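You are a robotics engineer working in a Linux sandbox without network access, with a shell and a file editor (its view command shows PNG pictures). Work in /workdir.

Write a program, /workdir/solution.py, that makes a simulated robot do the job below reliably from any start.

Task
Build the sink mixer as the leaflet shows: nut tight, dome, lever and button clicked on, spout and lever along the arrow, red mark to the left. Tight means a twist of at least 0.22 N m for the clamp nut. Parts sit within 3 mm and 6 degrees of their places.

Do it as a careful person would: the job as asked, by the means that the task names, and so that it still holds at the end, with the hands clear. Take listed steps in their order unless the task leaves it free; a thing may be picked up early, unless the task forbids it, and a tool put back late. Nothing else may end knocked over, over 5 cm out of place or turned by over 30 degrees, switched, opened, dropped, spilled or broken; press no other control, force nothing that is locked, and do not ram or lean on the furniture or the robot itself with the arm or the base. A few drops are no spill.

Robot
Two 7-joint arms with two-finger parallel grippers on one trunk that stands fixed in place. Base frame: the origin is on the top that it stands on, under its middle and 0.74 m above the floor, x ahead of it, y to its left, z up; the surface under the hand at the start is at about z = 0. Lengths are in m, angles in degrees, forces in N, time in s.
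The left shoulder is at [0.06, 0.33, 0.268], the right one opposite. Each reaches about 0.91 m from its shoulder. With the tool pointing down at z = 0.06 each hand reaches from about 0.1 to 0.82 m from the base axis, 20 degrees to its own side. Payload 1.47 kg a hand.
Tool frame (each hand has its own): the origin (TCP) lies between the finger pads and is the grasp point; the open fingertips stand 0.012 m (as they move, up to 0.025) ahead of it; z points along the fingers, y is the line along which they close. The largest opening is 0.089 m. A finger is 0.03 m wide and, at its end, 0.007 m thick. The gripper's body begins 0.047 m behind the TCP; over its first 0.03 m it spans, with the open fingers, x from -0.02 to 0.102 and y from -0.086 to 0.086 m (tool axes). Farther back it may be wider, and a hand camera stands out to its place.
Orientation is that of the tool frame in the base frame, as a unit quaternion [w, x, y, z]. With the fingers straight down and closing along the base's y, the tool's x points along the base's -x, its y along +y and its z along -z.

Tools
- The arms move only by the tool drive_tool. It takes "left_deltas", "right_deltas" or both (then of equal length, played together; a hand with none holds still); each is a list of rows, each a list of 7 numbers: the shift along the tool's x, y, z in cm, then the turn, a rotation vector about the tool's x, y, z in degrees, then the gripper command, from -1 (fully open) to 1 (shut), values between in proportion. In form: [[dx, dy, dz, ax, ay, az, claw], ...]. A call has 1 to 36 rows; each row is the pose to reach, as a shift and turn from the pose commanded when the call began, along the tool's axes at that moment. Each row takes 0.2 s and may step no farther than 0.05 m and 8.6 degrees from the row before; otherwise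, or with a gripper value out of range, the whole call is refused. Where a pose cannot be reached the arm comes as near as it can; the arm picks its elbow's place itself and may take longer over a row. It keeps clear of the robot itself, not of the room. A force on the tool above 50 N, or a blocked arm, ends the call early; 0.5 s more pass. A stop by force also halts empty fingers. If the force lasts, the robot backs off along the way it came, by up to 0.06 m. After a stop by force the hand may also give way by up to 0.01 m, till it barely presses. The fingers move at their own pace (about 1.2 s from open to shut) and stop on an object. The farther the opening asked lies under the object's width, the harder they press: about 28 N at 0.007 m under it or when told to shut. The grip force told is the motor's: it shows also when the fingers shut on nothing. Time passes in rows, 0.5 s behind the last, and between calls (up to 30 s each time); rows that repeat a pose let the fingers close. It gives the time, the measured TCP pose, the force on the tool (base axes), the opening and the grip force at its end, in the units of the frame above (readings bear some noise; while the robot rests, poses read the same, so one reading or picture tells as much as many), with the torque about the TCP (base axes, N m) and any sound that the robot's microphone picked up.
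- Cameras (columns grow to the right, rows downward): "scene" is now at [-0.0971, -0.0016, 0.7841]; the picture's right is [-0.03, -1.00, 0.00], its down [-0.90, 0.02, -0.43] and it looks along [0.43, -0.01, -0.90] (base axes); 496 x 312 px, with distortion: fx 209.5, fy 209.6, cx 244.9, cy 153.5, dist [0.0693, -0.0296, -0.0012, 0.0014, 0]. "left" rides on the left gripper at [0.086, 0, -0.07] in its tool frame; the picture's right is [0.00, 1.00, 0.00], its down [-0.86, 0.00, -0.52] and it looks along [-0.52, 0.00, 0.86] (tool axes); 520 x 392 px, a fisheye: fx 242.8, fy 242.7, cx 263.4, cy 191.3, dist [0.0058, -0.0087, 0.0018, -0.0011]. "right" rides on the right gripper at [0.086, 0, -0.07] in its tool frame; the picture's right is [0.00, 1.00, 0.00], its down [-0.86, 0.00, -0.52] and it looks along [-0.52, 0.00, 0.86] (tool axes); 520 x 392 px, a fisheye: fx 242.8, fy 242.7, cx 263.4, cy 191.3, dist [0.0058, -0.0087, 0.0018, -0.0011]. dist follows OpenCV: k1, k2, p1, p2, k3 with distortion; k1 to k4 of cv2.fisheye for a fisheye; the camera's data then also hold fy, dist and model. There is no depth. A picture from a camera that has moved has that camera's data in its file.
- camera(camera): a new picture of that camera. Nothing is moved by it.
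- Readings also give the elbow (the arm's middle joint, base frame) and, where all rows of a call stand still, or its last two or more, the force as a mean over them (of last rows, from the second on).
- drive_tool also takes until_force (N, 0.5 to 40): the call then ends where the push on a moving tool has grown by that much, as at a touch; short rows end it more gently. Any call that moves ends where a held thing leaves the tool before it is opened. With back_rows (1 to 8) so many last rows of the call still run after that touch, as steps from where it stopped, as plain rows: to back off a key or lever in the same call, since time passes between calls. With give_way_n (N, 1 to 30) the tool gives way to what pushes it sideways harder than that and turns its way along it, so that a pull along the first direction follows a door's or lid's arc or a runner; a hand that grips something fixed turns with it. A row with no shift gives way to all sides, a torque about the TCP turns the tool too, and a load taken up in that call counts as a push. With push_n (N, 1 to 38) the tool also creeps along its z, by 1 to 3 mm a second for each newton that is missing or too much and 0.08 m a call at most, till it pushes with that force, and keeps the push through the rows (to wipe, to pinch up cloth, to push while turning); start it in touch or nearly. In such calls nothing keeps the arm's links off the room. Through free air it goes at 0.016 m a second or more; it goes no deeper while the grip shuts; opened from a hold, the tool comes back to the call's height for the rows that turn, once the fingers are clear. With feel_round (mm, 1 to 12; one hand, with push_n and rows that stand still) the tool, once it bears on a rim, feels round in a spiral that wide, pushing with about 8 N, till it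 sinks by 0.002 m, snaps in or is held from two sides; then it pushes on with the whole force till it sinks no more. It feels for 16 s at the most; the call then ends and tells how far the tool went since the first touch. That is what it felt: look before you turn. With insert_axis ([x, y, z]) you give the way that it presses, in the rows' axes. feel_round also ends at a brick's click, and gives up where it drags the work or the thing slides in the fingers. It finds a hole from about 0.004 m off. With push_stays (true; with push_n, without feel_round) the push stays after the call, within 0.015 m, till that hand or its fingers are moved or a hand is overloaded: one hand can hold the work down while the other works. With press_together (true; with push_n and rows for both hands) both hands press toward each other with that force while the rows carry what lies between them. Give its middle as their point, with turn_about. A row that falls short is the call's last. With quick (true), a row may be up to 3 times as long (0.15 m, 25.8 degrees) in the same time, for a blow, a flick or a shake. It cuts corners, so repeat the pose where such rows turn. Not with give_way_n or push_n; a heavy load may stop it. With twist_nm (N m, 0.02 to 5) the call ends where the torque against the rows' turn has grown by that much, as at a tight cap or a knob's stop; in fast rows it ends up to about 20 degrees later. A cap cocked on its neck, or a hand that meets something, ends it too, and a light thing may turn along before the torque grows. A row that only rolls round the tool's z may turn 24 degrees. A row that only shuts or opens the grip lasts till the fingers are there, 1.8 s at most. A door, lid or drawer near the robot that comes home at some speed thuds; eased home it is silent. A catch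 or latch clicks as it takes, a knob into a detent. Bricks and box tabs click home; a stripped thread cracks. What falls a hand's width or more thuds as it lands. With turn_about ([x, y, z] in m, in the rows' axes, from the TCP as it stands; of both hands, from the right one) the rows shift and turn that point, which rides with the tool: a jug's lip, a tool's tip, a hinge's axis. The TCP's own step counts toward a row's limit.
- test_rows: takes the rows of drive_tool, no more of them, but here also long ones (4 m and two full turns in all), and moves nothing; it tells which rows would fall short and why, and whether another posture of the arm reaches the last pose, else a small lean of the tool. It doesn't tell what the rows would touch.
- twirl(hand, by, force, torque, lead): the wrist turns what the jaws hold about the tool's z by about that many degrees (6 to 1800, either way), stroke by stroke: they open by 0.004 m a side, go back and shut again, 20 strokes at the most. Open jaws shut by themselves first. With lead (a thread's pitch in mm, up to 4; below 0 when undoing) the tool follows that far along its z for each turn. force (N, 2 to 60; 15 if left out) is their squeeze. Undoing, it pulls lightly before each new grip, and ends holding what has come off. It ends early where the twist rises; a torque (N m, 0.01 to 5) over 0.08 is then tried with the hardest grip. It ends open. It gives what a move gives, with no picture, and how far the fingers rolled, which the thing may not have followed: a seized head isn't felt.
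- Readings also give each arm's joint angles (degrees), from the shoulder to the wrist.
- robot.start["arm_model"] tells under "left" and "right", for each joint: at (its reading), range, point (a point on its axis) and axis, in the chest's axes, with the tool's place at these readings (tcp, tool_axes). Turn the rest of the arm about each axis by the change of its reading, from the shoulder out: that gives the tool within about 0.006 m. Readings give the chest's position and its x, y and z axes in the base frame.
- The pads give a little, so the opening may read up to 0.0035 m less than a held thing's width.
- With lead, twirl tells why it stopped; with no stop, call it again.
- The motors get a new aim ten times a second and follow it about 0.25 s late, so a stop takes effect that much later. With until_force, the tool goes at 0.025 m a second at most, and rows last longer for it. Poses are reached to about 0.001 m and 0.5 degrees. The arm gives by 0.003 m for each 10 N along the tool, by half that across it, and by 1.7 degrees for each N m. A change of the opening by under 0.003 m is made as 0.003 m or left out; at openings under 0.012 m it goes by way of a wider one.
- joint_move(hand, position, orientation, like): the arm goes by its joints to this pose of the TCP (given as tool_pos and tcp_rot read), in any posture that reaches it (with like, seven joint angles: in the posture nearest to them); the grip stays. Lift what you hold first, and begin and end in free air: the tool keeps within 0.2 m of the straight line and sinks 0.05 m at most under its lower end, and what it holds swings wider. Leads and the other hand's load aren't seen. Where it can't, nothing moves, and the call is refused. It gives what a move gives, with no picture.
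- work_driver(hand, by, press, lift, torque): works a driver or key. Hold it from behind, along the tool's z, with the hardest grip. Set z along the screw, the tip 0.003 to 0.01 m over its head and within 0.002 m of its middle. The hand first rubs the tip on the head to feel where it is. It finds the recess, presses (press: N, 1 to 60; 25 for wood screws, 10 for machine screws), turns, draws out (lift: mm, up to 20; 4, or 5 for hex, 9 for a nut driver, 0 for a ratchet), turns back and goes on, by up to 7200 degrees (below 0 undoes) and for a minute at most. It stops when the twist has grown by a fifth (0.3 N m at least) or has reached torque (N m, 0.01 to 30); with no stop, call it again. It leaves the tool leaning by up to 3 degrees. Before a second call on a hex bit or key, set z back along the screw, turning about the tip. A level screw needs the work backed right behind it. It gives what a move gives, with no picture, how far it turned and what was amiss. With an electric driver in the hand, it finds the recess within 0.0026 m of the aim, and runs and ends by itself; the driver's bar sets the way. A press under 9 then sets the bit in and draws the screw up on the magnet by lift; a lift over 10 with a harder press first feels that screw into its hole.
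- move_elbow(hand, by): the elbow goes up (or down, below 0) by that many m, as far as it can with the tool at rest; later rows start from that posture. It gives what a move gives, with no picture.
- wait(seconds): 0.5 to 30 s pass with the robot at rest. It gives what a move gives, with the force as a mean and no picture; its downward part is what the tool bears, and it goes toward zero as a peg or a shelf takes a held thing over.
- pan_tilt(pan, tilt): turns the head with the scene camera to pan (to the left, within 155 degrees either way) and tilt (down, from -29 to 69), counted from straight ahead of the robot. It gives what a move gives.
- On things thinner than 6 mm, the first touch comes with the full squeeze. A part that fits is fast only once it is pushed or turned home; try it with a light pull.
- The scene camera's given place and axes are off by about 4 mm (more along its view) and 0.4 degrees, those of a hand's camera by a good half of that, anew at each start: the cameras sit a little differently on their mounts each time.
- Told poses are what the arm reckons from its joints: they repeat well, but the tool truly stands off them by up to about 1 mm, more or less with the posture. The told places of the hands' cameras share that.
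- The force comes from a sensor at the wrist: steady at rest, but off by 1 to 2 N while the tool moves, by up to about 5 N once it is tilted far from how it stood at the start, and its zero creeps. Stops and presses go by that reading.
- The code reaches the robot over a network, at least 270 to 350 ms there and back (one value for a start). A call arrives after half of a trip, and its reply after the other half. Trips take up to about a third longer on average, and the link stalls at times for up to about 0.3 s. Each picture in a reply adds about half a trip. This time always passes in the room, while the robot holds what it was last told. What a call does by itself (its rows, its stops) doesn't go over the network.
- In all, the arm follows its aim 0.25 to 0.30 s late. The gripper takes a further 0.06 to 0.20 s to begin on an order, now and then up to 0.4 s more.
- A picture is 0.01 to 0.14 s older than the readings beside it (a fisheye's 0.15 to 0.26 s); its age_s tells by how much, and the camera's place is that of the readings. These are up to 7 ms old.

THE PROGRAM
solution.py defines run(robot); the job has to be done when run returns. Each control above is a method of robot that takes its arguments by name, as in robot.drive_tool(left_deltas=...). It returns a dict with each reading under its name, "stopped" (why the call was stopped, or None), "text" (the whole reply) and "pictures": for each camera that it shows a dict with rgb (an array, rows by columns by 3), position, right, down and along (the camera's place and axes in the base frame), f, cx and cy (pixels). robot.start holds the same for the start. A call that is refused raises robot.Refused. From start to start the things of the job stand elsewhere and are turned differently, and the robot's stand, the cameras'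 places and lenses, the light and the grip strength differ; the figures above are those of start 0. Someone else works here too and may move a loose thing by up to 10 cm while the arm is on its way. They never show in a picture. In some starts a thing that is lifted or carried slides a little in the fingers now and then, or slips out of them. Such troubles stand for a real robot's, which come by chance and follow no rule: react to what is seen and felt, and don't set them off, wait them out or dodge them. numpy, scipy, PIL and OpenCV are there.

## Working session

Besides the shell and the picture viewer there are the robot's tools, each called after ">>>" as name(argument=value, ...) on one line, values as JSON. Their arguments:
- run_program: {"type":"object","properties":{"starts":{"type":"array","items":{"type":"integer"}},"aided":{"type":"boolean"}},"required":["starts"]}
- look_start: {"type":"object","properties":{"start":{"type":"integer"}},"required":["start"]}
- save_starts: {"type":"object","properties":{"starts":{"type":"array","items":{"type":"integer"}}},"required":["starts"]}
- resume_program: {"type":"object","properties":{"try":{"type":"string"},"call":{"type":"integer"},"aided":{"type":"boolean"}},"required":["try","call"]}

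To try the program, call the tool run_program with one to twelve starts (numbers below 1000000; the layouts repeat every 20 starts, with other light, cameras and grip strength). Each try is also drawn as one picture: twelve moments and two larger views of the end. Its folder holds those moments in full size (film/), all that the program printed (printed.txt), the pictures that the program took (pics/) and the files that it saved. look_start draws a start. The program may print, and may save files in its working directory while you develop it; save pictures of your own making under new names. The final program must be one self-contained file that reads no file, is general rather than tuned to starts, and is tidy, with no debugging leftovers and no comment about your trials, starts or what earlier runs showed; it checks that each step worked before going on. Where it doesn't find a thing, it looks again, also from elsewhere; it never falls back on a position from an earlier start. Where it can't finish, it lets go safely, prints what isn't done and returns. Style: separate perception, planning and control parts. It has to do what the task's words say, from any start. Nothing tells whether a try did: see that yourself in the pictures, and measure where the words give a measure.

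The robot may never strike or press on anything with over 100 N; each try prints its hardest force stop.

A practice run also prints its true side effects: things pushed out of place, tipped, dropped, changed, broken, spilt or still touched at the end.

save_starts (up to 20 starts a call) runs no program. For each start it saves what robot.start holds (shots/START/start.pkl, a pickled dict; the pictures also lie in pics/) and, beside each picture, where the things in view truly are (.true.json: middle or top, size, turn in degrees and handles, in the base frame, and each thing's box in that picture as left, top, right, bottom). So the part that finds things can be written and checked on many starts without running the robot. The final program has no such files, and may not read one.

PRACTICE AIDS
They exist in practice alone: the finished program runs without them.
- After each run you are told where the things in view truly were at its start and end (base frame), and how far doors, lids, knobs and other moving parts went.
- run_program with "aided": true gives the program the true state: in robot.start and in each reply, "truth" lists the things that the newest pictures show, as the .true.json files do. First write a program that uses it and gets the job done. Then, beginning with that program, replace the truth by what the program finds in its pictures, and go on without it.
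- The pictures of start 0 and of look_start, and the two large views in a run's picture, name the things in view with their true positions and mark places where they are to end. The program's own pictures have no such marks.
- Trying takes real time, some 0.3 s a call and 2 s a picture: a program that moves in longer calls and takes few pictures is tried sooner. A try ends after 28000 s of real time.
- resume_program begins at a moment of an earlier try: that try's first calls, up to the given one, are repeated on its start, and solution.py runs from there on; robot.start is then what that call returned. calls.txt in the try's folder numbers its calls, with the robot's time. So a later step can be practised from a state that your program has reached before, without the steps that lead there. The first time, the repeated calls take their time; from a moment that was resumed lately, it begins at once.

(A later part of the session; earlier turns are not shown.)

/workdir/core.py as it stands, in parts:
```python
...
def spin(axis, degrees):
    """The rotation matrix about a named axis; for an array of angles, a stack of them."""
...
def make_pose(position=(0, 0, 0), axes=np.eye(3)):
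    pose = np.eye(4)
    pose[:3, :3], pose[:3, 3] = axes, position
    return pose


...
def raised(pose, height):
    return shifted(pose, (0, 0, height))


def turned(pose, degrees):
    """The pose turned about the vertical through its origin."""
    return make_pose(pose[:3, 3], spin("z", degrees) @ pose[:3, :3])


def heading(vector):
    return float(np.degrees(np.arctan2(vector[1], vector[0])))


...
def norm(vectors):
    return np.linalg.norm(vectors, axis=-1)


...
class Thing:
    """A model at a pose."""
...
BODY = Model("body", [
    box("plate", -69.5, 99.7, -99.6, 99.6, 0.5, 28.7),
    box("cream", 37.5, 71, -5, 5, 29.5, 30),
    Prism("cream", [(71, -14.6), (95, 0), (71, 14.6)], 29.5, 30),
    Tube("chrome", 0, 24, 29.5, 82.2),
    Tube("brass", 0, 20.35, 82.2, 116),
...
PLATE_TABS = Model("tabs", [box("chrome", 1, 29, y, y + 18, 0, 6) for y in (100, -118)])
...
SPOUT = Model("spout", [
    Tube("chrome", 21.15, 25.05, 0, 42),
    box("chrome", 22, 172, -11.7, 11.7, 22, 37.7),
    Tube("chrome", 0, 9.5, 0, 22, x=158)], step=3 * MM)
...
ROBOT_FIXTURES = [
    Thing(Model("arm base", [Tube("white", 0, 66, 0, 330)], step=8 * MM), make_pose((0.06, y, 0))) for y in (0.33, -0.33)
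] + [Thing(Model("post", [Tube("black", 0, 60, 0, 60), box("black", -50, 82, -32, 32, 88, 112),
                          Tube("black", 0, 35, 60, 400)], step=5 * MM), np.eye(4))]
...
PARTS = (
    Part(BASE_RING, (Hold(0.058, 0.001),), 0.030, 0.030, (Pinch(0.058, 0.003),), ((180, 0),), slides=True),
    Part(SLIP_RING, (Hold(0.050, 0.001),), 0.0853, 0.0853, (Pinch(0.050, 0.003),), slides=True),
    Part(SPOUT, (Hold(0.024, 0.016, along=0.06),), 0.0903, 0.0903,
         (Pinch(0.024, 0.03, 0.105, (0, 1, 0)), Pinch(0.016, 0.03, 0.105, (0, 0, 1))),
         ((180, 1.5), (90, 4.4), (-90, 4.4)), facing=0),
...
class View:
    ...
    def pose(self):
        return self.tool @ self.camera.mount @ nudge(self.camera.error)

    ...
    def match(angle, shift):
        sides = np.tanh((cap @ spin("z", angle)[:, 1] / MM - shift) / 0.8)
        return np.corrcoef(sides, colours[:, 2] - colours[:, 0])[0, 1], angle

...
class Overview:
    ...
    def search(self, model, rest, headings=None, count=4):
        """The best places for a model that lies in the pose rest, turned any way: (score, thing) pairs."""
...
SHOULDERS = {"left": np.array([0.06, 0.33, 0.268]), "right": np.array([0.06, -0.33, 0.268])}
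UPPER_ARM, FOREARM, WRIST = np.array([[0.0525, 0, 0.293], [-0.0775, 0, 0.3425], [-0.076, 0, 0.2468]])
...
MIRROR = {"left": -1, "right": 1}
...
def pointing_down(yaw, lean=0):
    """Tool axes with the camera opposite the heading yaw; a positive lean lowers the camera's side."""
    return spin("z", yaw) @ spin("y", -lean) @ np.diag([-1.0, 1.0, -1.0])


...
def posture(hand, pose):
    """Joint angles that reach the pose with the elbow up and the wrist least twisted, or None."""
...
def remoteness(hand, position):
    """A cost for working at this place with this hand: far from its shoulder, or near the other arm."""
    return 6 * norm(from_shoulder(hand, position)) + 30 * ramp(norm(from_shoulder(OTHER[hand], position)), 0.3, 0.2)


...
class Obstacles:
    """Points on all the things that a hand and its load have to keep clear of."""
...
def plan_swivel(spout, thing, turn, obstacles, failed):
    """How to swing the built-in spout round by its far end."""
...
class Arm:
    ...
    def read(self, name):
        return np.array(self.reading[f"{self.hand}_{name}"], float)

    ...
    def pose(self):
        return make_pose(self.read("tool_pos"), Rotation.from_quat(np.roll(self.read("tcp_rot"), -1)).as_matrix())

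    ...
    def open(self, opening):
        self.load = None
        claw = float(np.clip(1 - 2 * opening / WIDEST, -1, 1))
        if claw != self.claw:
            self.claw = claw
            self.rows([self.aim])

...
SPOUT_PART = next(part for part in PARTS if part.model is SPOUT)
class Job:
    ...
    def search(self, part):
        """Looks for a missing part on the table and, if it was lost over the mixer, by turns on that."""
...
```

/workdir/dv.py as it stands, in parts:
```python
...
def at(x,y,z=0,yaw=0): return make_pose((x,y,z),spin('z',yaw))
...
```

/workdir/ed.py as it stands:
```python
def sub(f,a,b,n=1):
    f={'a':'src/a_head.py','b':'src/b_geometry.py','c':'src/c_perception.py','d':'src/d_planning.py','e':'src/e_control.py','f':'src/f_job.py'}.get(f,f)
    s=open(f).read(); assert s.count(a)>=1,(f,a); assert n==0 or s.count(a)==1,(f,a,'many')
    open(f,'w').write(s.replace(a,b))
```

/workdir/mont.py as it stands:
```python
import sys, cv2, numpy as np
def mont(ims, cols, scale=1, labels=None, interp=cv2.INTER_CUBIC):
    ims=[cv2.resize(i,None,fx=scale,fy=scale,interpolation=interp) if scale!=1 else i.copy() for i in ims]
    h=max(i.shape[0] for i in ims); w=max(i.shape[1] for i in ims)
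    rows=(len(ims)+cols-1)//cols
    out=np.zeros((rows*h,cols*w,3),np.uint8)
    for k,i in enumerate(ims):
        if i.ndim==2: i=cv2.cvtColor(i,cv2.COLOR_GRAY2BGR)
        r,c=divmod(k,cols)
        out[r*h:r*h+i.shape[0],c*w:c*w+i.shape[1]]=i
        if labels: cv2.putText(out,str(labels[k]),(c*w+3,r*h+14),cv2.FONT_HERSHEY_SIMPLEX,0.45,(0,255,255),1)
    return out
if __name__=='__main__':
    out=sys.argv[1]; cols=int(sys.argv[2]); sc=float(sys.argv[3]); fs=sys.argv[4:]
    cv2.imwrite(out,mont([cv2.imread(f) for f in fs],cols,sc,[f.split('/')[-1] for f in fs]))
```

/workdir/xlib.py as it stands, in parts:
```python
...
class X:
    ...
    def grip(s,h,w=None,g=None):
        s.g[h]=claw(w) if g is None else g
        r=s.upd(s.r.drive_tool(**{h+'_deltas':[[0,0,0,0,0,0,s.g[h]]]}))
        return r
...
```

>>> run_program(starts=[605,613,607,603,606,614])

```text
start 605: the program ran to its end; ended at 913 s after 379 calls; force stops 0; side effects: none; picture: runs/053_start605/film.png
truly, at the start (base frame, m): base ring middle [0.461, 0.152, 0.005], turned -139.0 degrees; slip ring middle [0.216, 0.333, 0.021], turned -63.0 degrees; swivel spout middle [0.493, 0.309, 0.021], turned -162.0 degrees; slip ring middle [0.257, 0.253, 0.021], turned -63.0 degrees; tap cartridge middle [0.22, -0.186, 0.033], turned -91.0 degrees; clamp nut middle [0.24, -0.279, 0.011], turned 99.0 degrees; dome cover middle [0.229, -0.036, 0.008], turned 9.0 degrees; tap lever middle [0.431, -0.146, 0.014], turned 74.0 degrees; index button middle [0.403, -0.376, 0.008], turned -142.0 degrees; mixer leaflet middle [0.647, -0.06, 0.133], turned -85.0 degrees; ring rest middle [0.236, 0.293, 0.012], turned -63.0 degrees
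truly, at the end (base frame, m): base ring middle [0.36, 0.0, 0.035], turned -143.0 degrees; slip ring middle [0.36, 0.0, 0.135], turned -64.0 degrees; swivel spout middle [0.287, 0.001, 0.109], turned -91.0 degrees; slip ring middle [0.36, 0.0, 0.088], turned -64.0 degrees; tap cartridge middle [0.359, 0.0, 0.149], turned -90.0 degrees; clamp nut middle [0.36, 0.0, 0.15], turned 97.0 degrees; dome cover middle [0.36, 0.0, 0.159], turned 9.0 degrees; tap lever middle [0.319, 0.0, 0.183], turned -90.0 degrees; index button middle [0.36, 0.0, 0.197], turned -91.0 degrees; ring rest middle [0.236, 0.293, 0.012], turned -63.0 degrees
Trying again, as the right arm was stopped: it fell short.
The mixer is built.

start 613: the program ran to its end; ended at 371 s after 165 calls; force stops 0; side effects: none; picture: runs/053_start613/film.png
truly, at the start (base frame, m): base ring middle [0.172, 0.169, 0.005], turned 52.0 degrees; slip ring middle [0.333, 0.385, 0.021], turned -102.0 degrees; swivel spout middle [0.441, 0.274, 0.021], turned 9.0 degrees; slip ring middle [0.315, 0.297, 0.021], turned -102.0 degrees; tap cartridge middle [0.13, 0.028, 0.033], turned 60.0 degrees; clamp nut middle [0.072, -0.2, 0.011], turned 166.0 degrees; dome cover middle [0.391, -0.22, 0.008], turned -48.0 degrees; tap lever middle [0.424, -0.078, 0.014], turned 116.0 degrees; index button middle [0.238, -0.213, 0.008], turned -158.0 degrees; ring rest middle [0.324, 0.341, 0.012], turned -102.0 degrees; mixer leaflet middle [0.609, 0.05, 0.133], turned -90.0 degrees
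truly, at the end (base frame, m): base ring middle [0.31, 0.05, 0.035], turned -5.0 degrees; slip ring middle [0.31, 0.05, 0.135], turned -151.0 degrees; swivel spout middle [0.262, 0.106, 0.11], turned -139.0 degrees; slip ring middle [0.31, 0.05, 0.088], turned -126.0 degrees; tap cartridge middle [0.13, 0.028, 0.033], turned 60.0 degrees; clamp nut middle [0.072, -0.2, 0.011], turned 166.0 degrees; dome cover middle [0.391, -0.22, 0.008], turned -48.0 degrees; tap lever middle [0.424, -0.078, 0.014], turned 116.0 degrees; index button middle [0.238, -0.213, 0.008], turned -158.0 degrees; ring rest middle [0.324, 0.341, 0.012], turned -102.0 degrees; mixer leaflet middle [0.609, 0.05, 0.133], turned -90.0 degrees
Trying again, as the right arm could not rise.
Trying again, as the right arm was stopped: it fell short.
Trying again, as the right arm was stopped: it fell short.
Trying again, as the right arm was stopped: it fell short.
Trying again, as the right arm was stopped: it fell short.
Trying again, as the right arm was stopped: it fell short.
Trying again, as the right arm was stopped: it fell short.
Trying again, as the right arm was stopped: it fell short.
Trying again, as the right arm was stopped: it fell short.
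Trying again, as the right arm was stopped: it fell short.
Stopped, as the cartridge could not be built in. Not done: cartridge, nut, dome, lever, button.

start 607: the program ran to its end; ended at 904 s after 371 calls; force stops 0; side effects: none; picture: runs/053_start607/film.png
truly, at the start (base frame, m): base ring middle [0.483, 0.296, 0.005], turned 13.0 degrees; slip ring middle [0.21, 0.195, 0.021], turned -55.0 degrees; swivel spout middle [0.487, 0.013, 0.021], turned 12.0 degrees; slip ring middle [0.262, 0.122, 0.021], turned -55.0 degrees; tap cartridge middle [0.179, -0.106, 0.033], turned -144.0 degrees; clamp nut middle [0.284, -0.466, 0.011], turned -109.0 degrees; dome cover middle [0.257, -0.277, 0.008], turned 60.0 degrees; tap lever middle [0.455, -0.323, 0.014], turned -62.0 degrees; index button middle [0.291, -0.341, 0.008], turned 173.0 degrees; ring rest middle [0.236, 0.158, 0.012], turned -55.0 degrees
truly, at the end (base frame, m): base ring middle [0.36, -0.1, 0.035], turned 7.0 degrees; slip ring middle [0.36, -0.1, 0.088], turned -51.0 degrees; swivel spout middle [0.287, -0.099, 0.109], turned -91.0 degrees; slip ring middle [0.36, -0.1, 0.135], turned -55.0 degrees; tap cartridge middle [0.359, -0.1, 0.149], turned -91.0 degrees; clamp nut middle [0.36, -0.1, 0.15], turned -110.0 degrees; dome cover middle [0.36, -0.1, 0.159], turned 60.0 degrees; tap lever middle [0.319, -0.101, 0.183], turned -90.0 degrees; index button middle [0.36, -0.1, 0.197], turned -89.0 degrees
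The mixer is built.

start 603: the program ran to its end; ended at 1095 s after 438 calls; force stops 0; side effects: none; picture: runs/053_start603/film.png
truly, at the start (base frame, m): base ring middle [0.159, 0.249, 0.005], turned -26.0 degrees; slip ring middle [0.32, 0.301, 0.021], turned -84.0 degrees; swivel spout middle [0.416, 0.165, 0.021], turned -180.0 degrees; slip ring middle [0.33, 0.211, 0.021], turned -84.0 degrees; tap cartridge middle [0.112, -0.07, 0.033], turned -9.0 degrees; clamp nut middle [0.188, -0.357, 0.011], turned -125.0 degrees; dome cover middle [0.327, 0.103, 0.008], turned -161.0 degrees; tap lever middle [0.335, -0.354, 0.014], turned -11.0 degrees; index button middle [0.32, -0.222, 0.008], turned 60.0 degrees; mixer leaflet middle [0.611, -0.04, 0.133], turned -88.0 degrees; ring rest middle [0.325, 0.256, 0.012], turned -84.0 degrees
truly, at the end (base frame, m): base ring middle [0.31, -0.05, 0.035], turned -39.0 degrees; slip ring middle [0.31, -0.05, 0.135], turned -84.0 degrees; swivel spout middle [0.237, -0.049, 0.109], turned -91.0 degrees; slip ring middle [0.31, -0.05, 0.088], turned -83.0 degrees; tap cartridge middle [0.309, -0.05, 0.149], turned -90.0 degrees; clamp nut middle [0.31, -0.05, 0.15], turned -123.0 degrees; dome cover middle [0.31, -0.05, 0.159], turned -161.0 degrees; tap lever middle [0.269, -0.049, 0.183], turned -92.0 degrees; index button middle [0.31, -0.05, 0.197], turned -90.0 degrees; ring rest middle [0.325, 0.256, 0.012], turned -84.0 degrees
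Trying again, as the spout is no longer where it was seen.
Trying again, as the slip ring slipped out of the fingers.
The mixer is built.

start 606: the program ran to its end; ended at 1186 s after 446 calls; force stops 0; side effects: none; picture: runs/053_start606/film.png
truly, at the start (base frame, m): base ring middle [0.14, 0.11, 0.005], turned 73.0 degrees; slip ring middle [0.265, 0.242, 0.021], turned -96.0 degrees; swivel spout middle [0.421, 0.192, 0.021], turned 8.0 degrees; slip ring middle [0.256, 0.152, 0.021], turned -96.0 degrees; tap cartridge middle [0.075, -0.162, 0.033], turned 74.0 degrees; clamp nut middle [0.198, -0.415, 0.011], turned -41.0 degrees; dome cover middle [0.462, -0.073, 0.008], turned -38.0 degrees; tap lever middle [0.423, -0.259, 0.014], turned 21.0 degrees; index button middle [0.301, -0.302, 0.008], turned -110.0 degrees; mixer leaflet middle [0.615, -0.063, 0.133], turned -90.0 degrees; ring rest middle [0.261, 0.197, 0.012], turned -96.0 degrees
truly, at the end (base frame, m): base ring middle [0.31, -0.05, 0.035], turned 76.0 degrees; slip ring middle [0.31, -0.05, 0.135], turned -96.0 degrees; swivel spout middle [0.237, -0.05, 0.109], turned -90.0 degrees; slip ring middle [0.31, -0.05, 0.088], turned -6.0 degrees; tap cartridge middle [0.309, -0.05, 0.149], turned -92.0 degrees; clamp nut middle [0.31, -0.05, 0.15], turned 1.0 degrees; dome cover middle [0.31, -0.05, 0.159], turned -37.0 degrees; tap lever middle [0.269, -0.049, 0.183], turned -91.0 degrees; index button middle [0.31, -0.05, 0.197], turned -91.0 degrees; ring rest middle [0.261, 0.197, 0.012], turned -96.0 degrees
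Trying again, as the base ring slipped out of the fingers.
Trying again, as the nut slipped out of the fingers.
The mixer is built.

start 614: the program ran to its end; ended at 1091 s after 430 calls; force stops 0; side effects: none; picture: runs/053_start614/film.png
truly, at the start (base frame, m): base ring middle [0.447, 0.395, 0.005], turned 163.0 degrees; slip ring middle [0.199, 0.304, 0.021], turned -52.0 degrees; swivel spout middle [0.473, 0.179, 0.021], turned 5.0 degrees; slip ring middle [0.255, 0.233, 0.021], turned -52.0 degrees; tap cartridge middle [0.157, -0.2, 0.033], turned -91.0 degrees; clamp nut middle [0.353, -0.218, 0.011], turned -162.0 degrees; dome cover middle [0.245, -0.151, 0.008], turned -1.0 degrees; tap lever middle [0.483, -0.19, 0.014], turned 168.0 degrees; index button middle [0.481, -0.336, 0.008], turned -102.0 degrees; mixer leaflet middle [0.656, 0.02, 0.133], turned -91.0 degrees; ring rest middle [0.227, 0.268, 0.012], turned -52.0 degrees
truly, at the end (base frame, m): base ring middle [0.36, 0.0, 0.035], turned 115.0 degrees; slip ring middle [0.36, 0.0, 0.135], turned -56.0 degrees; swivel spout middle [0.287, 0.0, 0.109], turned -90.0 degrees; slip ring middle [0.36, 0.0, 0.088], turned -97.0 degrees; tap cartridge middle [0.358, 0.0, 0.149], turned -93.0 degrees; clamp nut middle [0.36, 0.0, 0.15], turned -156.0 degrees; dome cover middle [0.36, 0.0, 0.159], turned 3.0 degrees; tap lever middle [0.318, 0.002, 0.183], turned -93.0 degrees; index button middle [0.36, 0.0, 0.197], turned -91.0 degrees; ring rest middle [0.227, 0.268, 0.012], turned -52.0 degrees
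Trying again, as the lever slipped out of the fingers.
Trying again, as the lever is no longer where it was seen.
The mixer is built.
```

```bash
cd /workdir && grep -n "TROUBLE" runs/053_start613/log.txt | head -3; n=$(grep -n "TROUBLE" runs/053_start613/log.txt | head -1 | cut -d: -f1); sed -n "$((n-16)),$((n+8))p" runs/053_start613/log.txt | cut -c1-330; echo ------; n=$(grep -n "TROUBLE" runs/053_start605/log.txt | head -1 | cut -d: -f1); sed -n "$((n-12)),$((n+8))p" runs/053_start605/log.txt | cut -c1-330
```

```text
191:TROUBLE the right arm could not rise
194:TROUBLE the right arm was stopped: it fell short
197:TROUBLE the right arm was stopped: it fell short
   l drive 318.6 [309.4  50.1 184.4] e [-0.27 -0.37 -0.6 ] w 0.0889 F [ 0.2  0.  -0.3]  
   l drive 321.7 [309.7  50.5 184.7] e [ 0.03  0.03 -0.3 ] w 0.0889 F [-0.2 -0.1 -0.1]  
seated slip ring [0.62 0.51] [-0.05  0.43 -0.25 -0.14  0.11 -0.  ] [-0.05  0.43 -0.25 -0.14  0.11 -0.  ] 0.81
   l drive 330.9 [309.8  50.5 280.3] e [0.13 0.03 0.3 ] w 0.0889 F [ 0.2  0.1 -0.5]  
   l joint 333.8 [305.8 502.8 319.5] e [ 0.99 -0.61 -0.5 ] w 0.0889 F [ 0.2 -0.3 -0.4]  
   l drive 335.9 [300.2 500.  319.7] e [ 0.2  0.  -0.3] w 0.0889 F [ 0.2 -0.1 -0.2]  
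   r drive 337.6 [ 300.3 -500.4  319.6] e [ 0.3 -0.4 -0.4] w 0.0418 F [0.1 0.1 0.2]  
   r joint 341.1 [174.6  50.7 280. ] e [-0.03  0.08 -0.  ] w 0.0418 F [0.2 0.1 0.1]  
   r drive 342.8 [174.4  50.6 189.5] e [-0.23 -0.02  0.09] w 0.0418 F [0.  0.  0.1]  
   r drive 345.9 [174.7  50.4 139.2] e [ 0.07 -0.22 -0.21] w 0.0418 F [0.1 0.3 0. ] {'until_force': 5} 
   r drive 347.4 [174.7  50.4 139.3] e [ 0.07 -0.22 -0.11] w 0.0277 F [ 0.   0.3 -0.1]  
   r drive 351.0 [223.2 153.8 139.5] e [ 0.29 -0.21  0.09] w 0.0277 F [-0.2  0.   0.2]  
   r drive 352.5 [223.  153.7 139.5] e [ 0.09 -0.31  0.09] w 0.0418 F [0.  0.  0.2]  
   r drive 353.6 [223.  153.4 148.6] e [  0.09  -0.61 -36.4 ] w 0.0418 F [-0.1  0.4  0.1]  ['right hand out of reach, approached as far as the arm can: row 1 (row 1: the arm would meet the other arm; short by 0.013 m and 0.']
   r drive 354.7 [222.8 153.9 149.2] e [ -0.2   0.5 -35.8] w 0.0418 F [-0.2  0.2  0.2]  ['right hand out of reach, approached as far as the arm can: row 1 (row 1: the arm would meet the other arm; short by 0.018 m and 0.']
   r drive 355.8 [222.8 153.9 149.3] e [  0.    0.  -35.7] w 0.0418 F [-0.2  0.3  0.1]  ['right hand out of reach, approached as far as the arm can: row 1 (row 1: the arm would meet the other arm; short by 0.018 m and 0.']
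TROUBLE the right arm could not rise
plan cartridge left yaw 165 lean 0 turn -150  cost 4.5
   r drive 358.9 [222.8 153.9 149.3] e [   0.     0.  -130.7] w 0.0418 F [-0.3  0.3  0.1]  ['right hand out of reach, approached as far as the arm can: row 1 (row 1: the arm would meet the other arm; short by 0.033 m and 0.']
TROUBLE the right arm was stopped: it fell short
plan cartridge left yaw -165 lean 0 turn -150  cost 5.3
   r drive 362.1 [222.8 153.9 149.3] e [   0.     0.  -130.7] w 0.0418 F [-0.2  0.2  0.1]  ['right hand out of reach, approached as far as the arm can: row 1 (row 1: the arm would meet the other arm; short by 0.033 m and 0.']
TROUBLE the right arm was stopped: it fell short
   r drive 363.2 [222.8 153.9 149.3] e [   0.     0.  -130.7] w 0.0418 F [-0.2  0.2  0.1]  ['right hand out of reach, approached as far as the arm can: row 1 (row 1: the arm would meet the other arm; short by 0.033 m and 0.']
TROUBLE the right arm was stopped: it fell short
------
held lever [0.64 0.64] [ 0.01 -0.01 -0.05  0.02 -0.03  0.04] [ 0.04 -0.   -0.1   0.02 -0.02  0.05]
axis [0.13 0.07] held off [ 0.02 -0.58]
   r drive 691.2 [317.2  -0.8 220.5] e [ 0.08 -0.28  0.12] w 0.0177 F [-0.1 -0.3 -1.3]  
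   r drive 693.5 [316.7  -0.4 212.4] e [0. 0. 0.] w 0.0177 F [-0.3 -0.7 -1.7] {'until_force': 8} ["stopped in row 7 (right hand): the force on the tool changed by as much as was asked; the commanded pose now lies on the row's lin"]
inserted lever short 8.1 M [0.03 0.02 0.  ]
   r drive 711.4 [314.9   0.4 202. ] e [0. 0. 0.] w 0.0177 F [2.4 1.9 3.8] {'push_n': 8, 'feel_round': 3} ['the right tool went since the first touch: [-0.0019, 0.0006, -0.0021]']
inserted lever short -0.4 M [ 0.06 -0.09  0.25]
inserted lever short -0.4 M [ 0.06 -0.09  0.25]
   r drive 713.6 [314.9   0.5 202.8] e [0.  0.1 0.8] w 0.0299 F [-0.3 -0.4 -0.5]  
   r drive 715.1 [313.5  -1.2 231.7] e [-1.4 -1.6 -4.5] w 0.0299 F [-0.2 -0.6 -0.5]  
   r drive 716.9 [313.7  -1.3 231.7] e [-1.2 -1.7 -4.5] w 0.0887 F [-0.1 -0.5 -0.3]  
   r drive 718.4 [359.6  -3.1 230.8] e [-0.52 -2.74 -5.4 ] w 0.0887 F [-0.6 -0.3 -0.3]  
TROUBLE the right arm was stopped: it fell short
   r drive 719.6 [358.8  -2.3 236.4] e [-0.8  0.8  0.2] w 0.0887 F [-0.1 -0.3 -0.6]  
   r drive 720.9 [358.9   0.1 236.2] e [-1.22  0.46 -0.  ] w 0.0887 F [-0.3 -0.5 -0.2]  
   r drive 723.9 [359.1   0.  236.1] e [-1.02  0.36 -0.1 ] w 0.0887 F [-0.1 -0.6 -0.6]  
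seated lever [0.58 0.59] [-0.04 -0.11  0.67 -0.02  0.04 -0.55] [-0.04 -0.11  0.67 -0.02  0.04 -0.55] 0.64
   r drive 731.7 [359.2  -0.1 237.3] e [-0.92  0.26  1.1 ] w 0.026 F [ 0.  -0.3 -0.3]  
   r drive 733.2 [359.3  -0.  229.6] e [-0.82  0.36  0.35] w 0.026 F [-0.3 -0.5 -0.2]  
   r drive 735.5 [359.4   0.1 222.2] e [0. 0. 0.] w 0.026 F [-0.4 -0.5  0.4] {'until_force': 5} ["stopped in row 7 (right hand): the force on the tool changed by as much as was asked; the commanded pose now lies on the row's lin"]
   r drive 736.7 [359.4   0.2 222.2] e [0.  0.1 2.2] w 0.026 F [-1.2 -1.4  3.4]  
```

```bash
cd /workdir && sed -n 145,165p runs/053_start613/calls.txt | cut -c1-200; ls runs/053_start613 runs/053_start613/film
```

```text
145 335.9 s drive_tool
146 337.6 s drive_tool
147 341.1 s joint_move
148 342.8 s drive_tool
149 345.9 s drive_tool
150 347.4 s drive_tool
151 351.0 s drive_tool
152 352.5 s drive_tool
153 353.6 s drive_tool
154 354.7 s drive_tool
155 355.8 s drive_tool
156 358.9 s drive_tool
157 362.1 s drive_tool
158 363.2 s drive_tool
159 364.3 s drive_tool
160 365.4 s drive_tool
161 366.6 s drive_tool
162 367.7 s drive_tool
163 368.8 s drive_tool
164 369.9 s drive_tool
165 371.1 s drive_tool
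runs/053_start613:
000_study.pkl
001_look_base_ring.pkl
002_look_base_ring.pkl
003_held_base_ring.pkl
004_held_base_ring.pkl
005_check_base_ring.pkl
006_look_slip_ring.pkl
007_look_slip_ring.pkl
008_held_slip_ring.pkl
009_held_slip_ring.pkl
010_check_slip_ring.pkl
011_look_spout.pkl
012_look_spout.pkl
013_held_spout.pkl
014_held_spout.pkl
015_check_spout.pkl
016_look_slip_ring.pkl
017_look_slip_ring.pkl
018_held_slip_ring.pkl
019_held_slip_ring.pkl
020_check_slip_ring.pkl
calls.txt
film
film.png
log.txt
pics
printed.txt
solution.py

runs/053_start613/film:
00_0s.png
01_16s.png
02_38s.png
03_57s.png
04_79s.png
05_124s.png
06_149s.png
07_181s.png
08_217s.png
09_259s.png
10_319s.png
11_371s.png
```

View /workdir/runs/053_start613/film/11_371s.png

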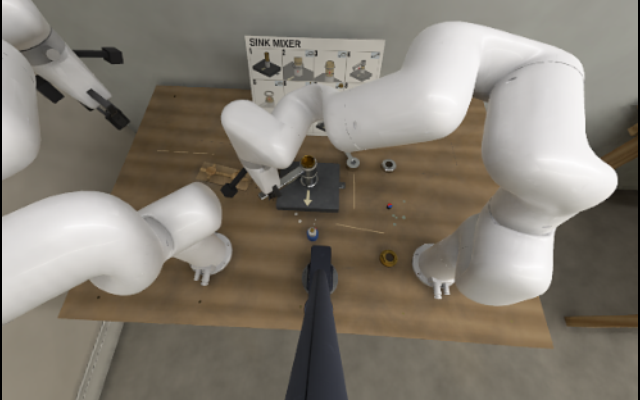

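```bash
cd /workdir && grep -h "would meet\|out of reach" runs/05*/log.txt runs/04*/log.txt | sed 's/.*\[.\(left\|right\) hand/\1 hand/' | sed 's/short by.*//' | sed 's/row [0-9]*/row N/g' | sort | uniq -c | sort -rn | head -20; grep -h "   test" runs/05*/log.txt | sed 's/[0-9.]\+/N/g' | cut -c1-140| sort | uniq -c | sort -rn | head; grep -h refused runs/05*/log.txt | sed 's/[0-9.]\+/N/g' | cut -c1-200 | sort | uniq -c | sort -rn | head
```

```text
     13 right hand out of reach, approached as far as the arm can: row N (row N: the arm would meet the other arm; 
      6    test right hand would fall short: row N, 11, 12 (row N: the arm would meet the robot's body; 
      2 left hand out of reach, approached as far as the arm can: row N (row N: the arm would meet the other arm; 
      2    test right hand would fall short: row N, 11, 12, 13, 14, 15 (row N: the arm would meet the robot's body; 
      1 TEST {'stopped': None, 'text': 'left hand would fall short: row N (row N: the arm would meet the other arm; 
      1 TEST {'stopped': None, 'text': "left hand would fall short: row N, 3 (row N: the arm would meet the robot's body; 
      1 TEST {'stopped': None, 'text': "left hand would fall short: row N (row N: the arm would meet the robot's body; 
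      1    test right hand would fall short: row N (row N: the arm would meet the robot's body; 
      1    test left hand would fall short: row N, 11, 12 (row N: the arm would meet the robot's body; 
    317    test every row is in reach
      2    test right hand would fall short: row N, N, N, N, N, N (row N: the arm would meet the robot's body; short by N m and N degrees; another p
      1    test right hand would fall short: row N (row N: the arm would meet the robot's body; short by N m and N degrees; another posture of the a
      1    test left hand would fall short: row N, N, N (row N: the arm would meet the robot's body; short by N m and N degrees; another posture of 
      2    refused joint_move it found no way there; nothing moved
```

```bash
cd /workdir && grep -n "^plan lever" runs/053_start605/log.txt; grep -n " 713.6 s\| 711.4 s" runs/053_start605/calls.txt; grep -B3 -A1 "meet the other arm" runs/05[012]*/log.txt runs/04*/log.txt | grep -v 053_ | cut -c1-260 | head -20; python3 - <<'E'
from dv import *
def chain(hand,q):
    s=MIRROR[hand]
    upper = spin("z", s * q[0]) @ spin("y", q[1]) @ spin("z", s * q[2]); lower = upper @ spin("y", q[3]); wrist = lower @ spin("z", s * q[4]) @ spin("y", q[5])
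    a=SHOULDERS[hand]; b=a+upper@UPPER_ARM; c=b+lower@FOREARM; d=c+wrist@WRIST
    return np.array([a,b,c,d])*1000
q=posture('left',make_pose((0.3,0.5,0.32),pointing_down(150))); print(q); print(chain('left',q))
for yaw in (130,-50):
    q=posture('right',make_pose((0.223,0.154,0.149),pointing_down(yaw))); print(yaw,q); 
    if q is not None: print(chain('right',q))
E
```

```text
320:plan lever right yaw -15 lean 0 turn -165  cost 12.4
277:277 711.4 s drive_tool
278:278 713.6 s drive_tool
runs/040_start0/log.txt-   r joint 623.9 [ 304.6 -503.7  319.4] w 0.0887 F [ 0.  -0.1 -0.1]  
runs/040_start0/log.txt-   l drive 625.6 [305.  503.6 320. ] w 0.0684 F [-0.4 -0.5  0.8]  
runs/040_start0/log.txt-   l joint 630.4 [ 117.7 -143.9  280.5] w 0.0684 F [ 0.  -0.1  0.7]  
runs/040_start0/log.txt:   l drive 631.7 [ 117.8 -143.4  250.8] w 0.0684 F [-0.3 -0.1  0.5]  ['left hand out of reach, approached as far as the arm can: row 2 (row 2: the arm would meet the other arm; short by 0.029 m and 0.0 degrees)']
runs/040_start0/log.txt-TROUBLE the left arm could not reach where it had to go
--
runs/040_start0/log.txt-TROUBLE the left arm found no way to its next posture
runs/040_start0/log.txt-plan dome left yaw 105 lean 0 turn 0 cost 5.0
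runs/040_start0/log.txt-   l joint 652.9 [ 118.3 -142.6  280.2] w 0.0684 F [-0.6 -0.2  0.6]  
runs/040_start0/log.txt:   l drive 654.0 [ 117.9 -142.7  280.5] w 0.0684 F [-0.5 -0.1  0.5]  ['left hand out of reach, approached as far as the arm can: row 1 (row 1: the arm would meet the other arm; short by 0.029 m and 0.0 degrees)']
runs/040_start0/log.txt-TROUBLE the left arm could not reach where it had to go
--
runs/042_start0/log.txt-   r joint 3.3 [ 305.4 -502.9  320.1] w 0.0887 F [ 0.1  0.2 -0.2]  
runs/042_start0/log.txt-   l joint 9.5 [ 170.1 -100.   280. ] w 0.0887 F [0.  0.  0.1]  
runs/042_start0/log.txt:TEST {'stopped': None, 'text': 'left hand would fall short: row 2 (row 2: the arm would meet the other arm; short by 0.005 m and 0.0 degrees; no clear posture reaches the last pose from here; it does with the tool turned by [0.0, -15.0,
runs/042_start0/log.txt-TEST {'stopped': None, 'text': 'every row is in reach', 'every row is in reach': ''}
[-36.76 -36.41   1.04 133.95   0.62  82.45 -66.  ]
[[ 60.   330.   268.  ]
 [-44.9  250.45 534.97]
 [238.51 455.33 566.8 ]
 [300.   500.   320.  ]]
130 [ 68.47  12.71   3.09 114.72  -0.86  52.59 122.  ]
[[  60.   -330.    268.  ]
 [  99.79 -221.44  542.29]
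 [ 199.51   81.72  395.8 ]
 [ 223.    154.    149.  ]]
-50 [ 68.47  12.71   3.09 114.72  -0.86  52.59 -58.  ]
[[  60.   -330.    268.  ]
 [  99.79 -221.44  542.29]
 [ 199.51   81.72  395.8 ]
 [ 223.    154.    149.  ]]
```

```bash
cd /workdir && cat x.sh; cat > x6.py <<'E'

def run(robot):
    print(robot.start["text"])
    r = robot.drive_tool(right_deltas=[[0,0,-1.7,0,0,0,0.33],[0,0,-3.4,0,0,0,0.33],[0,0,-3.4,0,0,0,0.33]])
    print(r["text"])
E
./x.sh x6.py; tail -8 solution.py; sed -n 321,336p runs/053_start605/log.txt | cut -c1-200
```

```text
#!/bin/sh
# x.sh file.py : installs core + an experiment as solution.py
python3 build.py && cat core.py "$1" > solution.py
        left = [part.model.name for part in PARTS if part not in job.done] or ["spout along the arrow"]
        print(f"Stopped, as {trouble}. Not done: {', '.join(left)}.")
    job.withdraw()

def run(robot):
    print(robot.start["text"])
    r = robot.drive_tool(right_deltas=[[0,0,-1.7,0,0,0,0.33],[0,0,-3.4,0,0,0,0.33],[0,0,-3.4,0,0,0,0.33]])
    print(r["text"])
   r drive 655.5 [359.5  -1.2 280.5] e [-0.52 -0.63  0.5 ] w 0.0887 F [-0.3 -0.3 -0.3]  
   r drive 657.4 [359.6  -1.2 280.3] e [-0.42 -0.63  0.3 ] w 0.0337 F [-0.3 -0.2 -0.4]  
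   r joint 660.5 [ 432.  -147.   280.3] e [-0.48 -0.23  0.3 ] w 0.0337 F [-0.5 -0.2 -0.4]  
   r drive 662.6 [ 431.8 -146.6  114. ] e [-0.68  0.17 -0.19] w 0.0337 F [-0.3 -0.4 -0.4]  
cand lever 0.79 0.71 [ 391.25 -135.27    0.  ] -15.3
cand lever 0.62 0.26 [ 410.24 -140.59    0.  ] -15.3
cand lever 0.61 0.31 [ 378.54 -131.99    0.  ] -15.0
again lever 0.71 0.71
closely lever [0.19 0.21 0.   0.   0.   0.05]
   test every row is in reach
   r drive 665.6 [ 432.3 -147.2   63. ] e [-0.43 -0.62  0.2 ] w 0.0337 F [-0.3 -0.1 -0.4]  
cand lever 0.66 0.65 [ 391.29 -135.16    0.  ] -15.4
cand lever 0.59 0.25 [ 529.86 -173.09    0.  ] 164.6
cand lever 0.57 0.27 [ 404.51 -138.18    0.  ] -15.9
cand lever 0.55 0.17 [ 455.46 -140.86    0.  ] 158.3
again lever 0.65 0.65
```

>>> resume_program(try="053_start605", call=278)

```text
start 605: the program ran to its end; ended at 715 s after 1 calls; force stops 0; side effects: none; picture: runs/054_start605/film.png
truly, at the start (base frame, m): base ring middle [0.461, 0.152, 0.005], turned -139.0 degrees; slip ring middle [0.216, 0.333, 0.021], turned -63.0 degrees; swivel spout middle [0.493, 0.309, 0.021], turned -162.0 degrees; slip ring middle [0.257, 0.253, 0.021], turned -63.0 degrees; tap cartridge middle [0.22, -0.186, 0.033], turned -91.0 degrees; clamp nut middle [0.24, -0.279, 0.011], turned 99.0 degrees; dome cover middle [0.229, -0.036, 0.008], turned 9.0 degrees; tap lever middle [0.431, -0.146, 0.014], turned 74.0 degrees; index button middle [0.403, -0.376, 0.008], turned -142.0 degrees; mixer leaflet middle [0.647, -0.06, 0.133], turned -85.0 degrees; ring rest middle [0.236, 0.293, 0.012], turned -63.0 degrees
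truly, at the end (base frame, m): base ring middle [0.36, 0.0, 0.035], turned -143.0 degrees; slip ring middle [0.36, 0.0, 0.135], turned -112.0 degrees; swivel spout middle [0.312, 0.056, 0.11], turned -139.0 degrees; slip ring middle [0.36, 0.0, 0.088], turned -83.0 degrees; tap cartridge middle [0.359, 0.0, 0.149], turned -90.0 degrees; clamp nut middle [0.36, 0.0, 0.15], turned 97.0 degrees; dome cover middle [0.36, 0.0, 0.159], turned 9.0 degrees; tap lever middle [0.319, 0.0, 0.184], turned -90.0 degrees; index button middle [0.403, -0.376, 0.008], turned -142.0 degrees; mixer leaflet middle [0.647, -0.06, 0.133], turned -85.0 degrees; ring rest middle [0.236, 0.293, 0.012], turned -63.0 degrees
clock: 713.6
left_tool_pos: [0.3006, 0.4999, 0.3202]
left_tcp_rot: [0.0, 0.965, -0.261, -0.002]
left_wrist_force: [0.1, -0.4, 0.0]
left_mean force: [0.03, -0.38, 0.1]
left_moment: [0.05, 0.01, 0.01]
left_width: 0.042
left_grip_force: 0.0
left_joint angles: [-36.6, -36.2, 1.1, 133.7, 0.5, 82.6, -66.1]
left_elbow: [-0.0439, 0.2511, 0.5351]
right_tool_pos: [0.315, 0.0004, 0.2027]
right_tcp_rot: [0.004, 1.0, -0.005, 0.023]
right_wrist_force: [-0.3, -0.4, -0.5]
right_mean force: [-0.27, -0.33, -0.4]
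right_moment: [0.05, -0.04, 0.02]
right_width: 0.0299
right_grip_force: 0.1
right_joint angles: [26.3, -10.3, 26.1, 131.5, 2.6, 56.4, 51.3]
right_elbow: [0.0449, -0.312, 0.5651]
right joints allow a turn about the tool's z of: [160.0, -230.0]
chest position: [0.0, 0.0, 0.2678]
chest axes: [[1.0, 0.0, 0.0], [0.0, 1.0, 0.0], [0.0, 0.0, 1.0]]
head pan, tilt: [0.2, 60.3]
clock: 715.1
left_tool_pos: [0.3006, 0.4999, 0.3202]
left_tcp_rot: [0.0, 0.965, -0.261, -0.002]
left_wrist_force: [0.0, -0.4, 0.1]
left_moment: [0.05, 0.0, 0.01]
left_width: 0.042
left_grip_force: 0.1
left_joint angles: [-36.6, -36.2, 1.1, 133.7, 0.5, 82.6, -66.1]
left_elbow: [-0.0439, 0.2511, 0.5351]
right_tool_pos: [0.3126, -0.0012, 0.2317]
right_tcp_rot: [0.007, 1.0, -0.01, 0.019]
right_wrist_force: [-0.1, -0.6, -0.5]
right_moment: [0.07, -0.01, 0.02]
right_width: 0.0299
right_grip_force: 0.1
right_joint angles: [26.3, -12.2, 25.6, 128.1, 3.4, 62.2, 51.0]
right_elbow: [0.0361, -0.3162, 0.5639]
right joints allow a turn about the tool's z of: [160.0, -230.0]
chest position: [0.0, 0.0, 0.2678]
chest axes: [[1.0, 0.0, 0.0], [0.0, 1.0, 0.0], [0.0, 0.0, 1.0]]
head pan, tilt: [0.2, 60.3]
```

```bash
cd /workdir && python3 - <<'E'
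import glob,re,numpy as np
big=[];n=0;allv=[]
for f in sorted(glob.glob('runs/05[0-3]*/log.txt')):
    prev=''
    L=open(f).read().split('\n')
    for i,l in enumerate(L):
        m=re.match(r'\s+[lr] drive \S+ \[.*?\] e \[(.*?)\] w \S+ F \[(.*?)\](.*)',l)
        if m and '{' not in m[3]:
            e=np.linalg.norm(np.array(m[1].split(),float)); F=np.linalg.norm(np.array(m[2].split(),float)); n+=1
            if F<3: allv.append(e)
            if e>2 and F<3 and 'reach' not in l: big.append((f[5:18],i,round(e,1),round(F,1)))
print(n,np.percentile(allv,[50,90,99,99.9])); print(len(big),big[:60])
E
```

```text
6639 [  0.47806903   0.79362459   1.4751168  130.7       ]
27 [('050_start204/', 175, np.float64(2.2), np.float64(0.4)), ('050_start214/', 188, np.float64(6.4), np.float64(0.6)), ('050_start214/', 189, np.float64(5.7), np.float64(0.4)), ('050_start214/', 272, np.float64(2.5), np.float64(0.7)), ('050_start406/', 176, np.float64(2.4), np.float64(1.0)), ('051_start500/', 418, np.float64(3.6), np.float64(1.2)), ('052_start500/', 392, np.float64(2.7), np.float64(1.3)), ('052_start500/', 393, np.float64(2.8), np.float64(1.3)), ('052_start500/', 394, np.float64(2.9), np.float64(1.2)), ('052_start500/', 395, np.float64(3.5), np.float64(1.8)), ('052_start500/', 399, np.float64(3.5), np.float64(1.7)), ('052_start500/', 400, np.float64(2.8), np.float64(1.6)), ('052_start500/', 1232, np.float64(2.1), np.float64(1.4)), ('052_start516/', 884, np.float64(2.2), np.float64(0.5)), ('052_start529/', 289, np.float64(7.7), np.float64(0.3)), ('052_start534/', 1467, np.float64(2.2), np.float64(0.9)), ('053_start603/', 270, np.float64(2.1), np.float64(0.3)), ('053_start603/', 416, np.float64(2.2), np.float64(0.2)), ('053_start605/', 169, np.float64(2.5), np.float64(0.2)), ('053_start605/',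 354, np.float64(5.0), np.float64(0.8)), ('053_start605/', 355, np.float64(5.0), np.float64(0.6)), ('053_start605/', 356, np.float64(6.1), np.float64(0.7)), ('053_start606/', 645, np.float64(2.5), np.float64(1.2)), ('053_start607/', 170, np.float64(2.0), np.float64(0.5)), ('053_start607/', 305, np.float64(2.1), np.float64(2.8)), ('053_start607/', 410, np.float64(2.2), np.float64(3.0)), ('053_start614/', 610, np.float64(2.2), np.float64(2.7))]
```

```bash
cd /workdir && python3 - <<'E'
from ed import sub
sub('d','''            yield replace(transfer, path=tuple(path))
''','''            cost = transfer.cost + remoteness(transfer.hand, path[-1][:3, 3])
            yield replace(transfer, path=tuple(path), cost=cost)
''')
E
python3 build.py; cat > t22.py <<'E'
from dv import *
import core
for bx,by in ((310,50),(310,-50),(360,0),(360,50),(360,100),(360,-100),(310,0),(310,100)):
    body=Thing(BODY,at(bx/1000,by/1000,0,180)); out=f'{bx},{by}:'
    for n in (4,9):
      fixed=[body,Thing(PLATE_TABS,body.pose),*ROBOT_FIXTURES]+[Thing(p.model,raised(body.pose,p.home)) for p in PARTS[:n] if p.model is not SPOUT]
      ob=Obstacles(fixed)
      for a,b in ((0,50),(0,-50),(50,0),(-50,0)):
        sp=Thing(SPOUT,turned(raised(body.pose,SPOUT_PART.home),a))
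        p=plan_swivel(SPOUT_PART,sp,b-a,ob,())
        out+=f' | {a}>{b} '+(f'{p.hand[0]} y{heading(-p.grip[:,0]):.0f} l{np.degrees(np.arcsin(-(sp.pose@p.grip)[2,0])):.0f} c{p.cost:.0f}' if p else 'NONE')
      out+='\n       '
    print(out.rstrip(),flush=True)
E
python3 t22.py; grep -h "^body left" runs/0[45]*/log.txt | awk '{print int(($3=="["?$4:substr($3,2))/10+0.5)*10, $0}' | python3 -c "
import sys,re,collections
c=collections.Counter()
for l in sys.stdin:
    v=re.search(r'\[(.*?)\](.*?)\[',l); p=[float(x) for x in v[1].split()]; c[(round(p[0],-1),round(p[1],-1),round(float(v[2])%360))]+=1
print(c)"
```

```text
310,50: | 0>50 r y-0 l-0 c4 | 0>-50 l y-0 l-0 c5 | 50>0 r y-0 l-0 c4 | -50>0 l y-0 l-0 c5
        | 0>50 l y180 l-0 c6 | 0>-50 r y180 l-0 c25 | 50>0 l y180 l-0 c5 | -50>0 r y180 l-0 c24
310,-50: | 0>50 r y-0 l-0 c5 | 0>-50 l y-0 l-0 c4 | 50>0 r y-0 l-0 c5 | -50>0 l y-0 l-0 c4
        | 0>50 l y180 l-0 c25 | 0>-50 r y180 l-0 c6 | 50>0 l y180 l-0 c24 | -50>0 r y180 l-0 c5
360,0: | 0>50 r y-0 l-0 c4 | 0>-50 l y-0 l-0 c4 | 50>0 r y-0 l-0 c4 | -50>0 l y-0 l-0 c4
        | 0>50 l y180 l15 c9 | 0>-50 r y180 l15 c9 | 50>0 l y180 l15 c9 | -50>0 r y180 l15 c9
360,50: | 0>50 r y-0 l-0 c5 | 0>-50 l y-0 l-0 c4 | 50>0 r y-0 l-0 c5 | -50>0 l y-0 l-0 c4
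        | 0>50 l y180 l-0 c8 | 0>-50 r y180 l-0 c18 | 50>0 l y180 l-0 c7 | -50>0 r y180 l-0 c17
360,100: | 0>50 l y180 l-0 c4 | 0>-50 l y-0 l-0 c5 | 50>0 l y180 l-0 c4 | -50>0 l y-0 l-0 c5
        | 0>50 l y180 l-0 c5 | 0>-50 r y180 l-0 c29 | 50>0 l y180 l-0 c4 | -50>0 r y180 l-0 c27
360,-100: | 0>50 r y-0 l-0 c5 | 0>-50 r y180 l-0 c4 | 50>0 r y-0 l-0 c5 | -50>0 r y180 l-0 c4
        | 0>50 l y180 l-0 c29 | 0>-50 r y180 l-0 c5 | 50>0 l y180 l-0 c27 | -50>0 r y180 l-0 c4
310,0: | 0>50 r y-0 l-0 c4 | 0>-50 l y-0 l-0 c4 | 50>0 r y-0 l-0 c4 | -50>0 l y-0 l-0 c4
        | 0>50 r y180 l-0 c10 | 0>-50 l y180 l-0 c10 | 50>0 r y180 l-0 c8 | -50>0 l y180 l-0 c8
310,100: | 0>50 l y-0 l-0 c5 | 0>-50 l y-0 l-0 c6 | 50>0 l y-0 l-0 c5 | -50>0 l y-0 l-0 c6
        | 0>50 l y180 l-0 c6 | 0>-50 r y180 l-0 c49 | 50>0 l y180 l-0 c5 | -50>0 r y180 l-0 c48
Counter({(360.0, -0.0, 180): 20, (310.0, -50.0, 180): 10, (360.0, -50.0, 180): 10, (360.0, 50.0, 180): 7, (310.0, 50.0, 180): 4, (360.0, -100.0, 180): 3, (360.0, 100.0, 180): 3})
```

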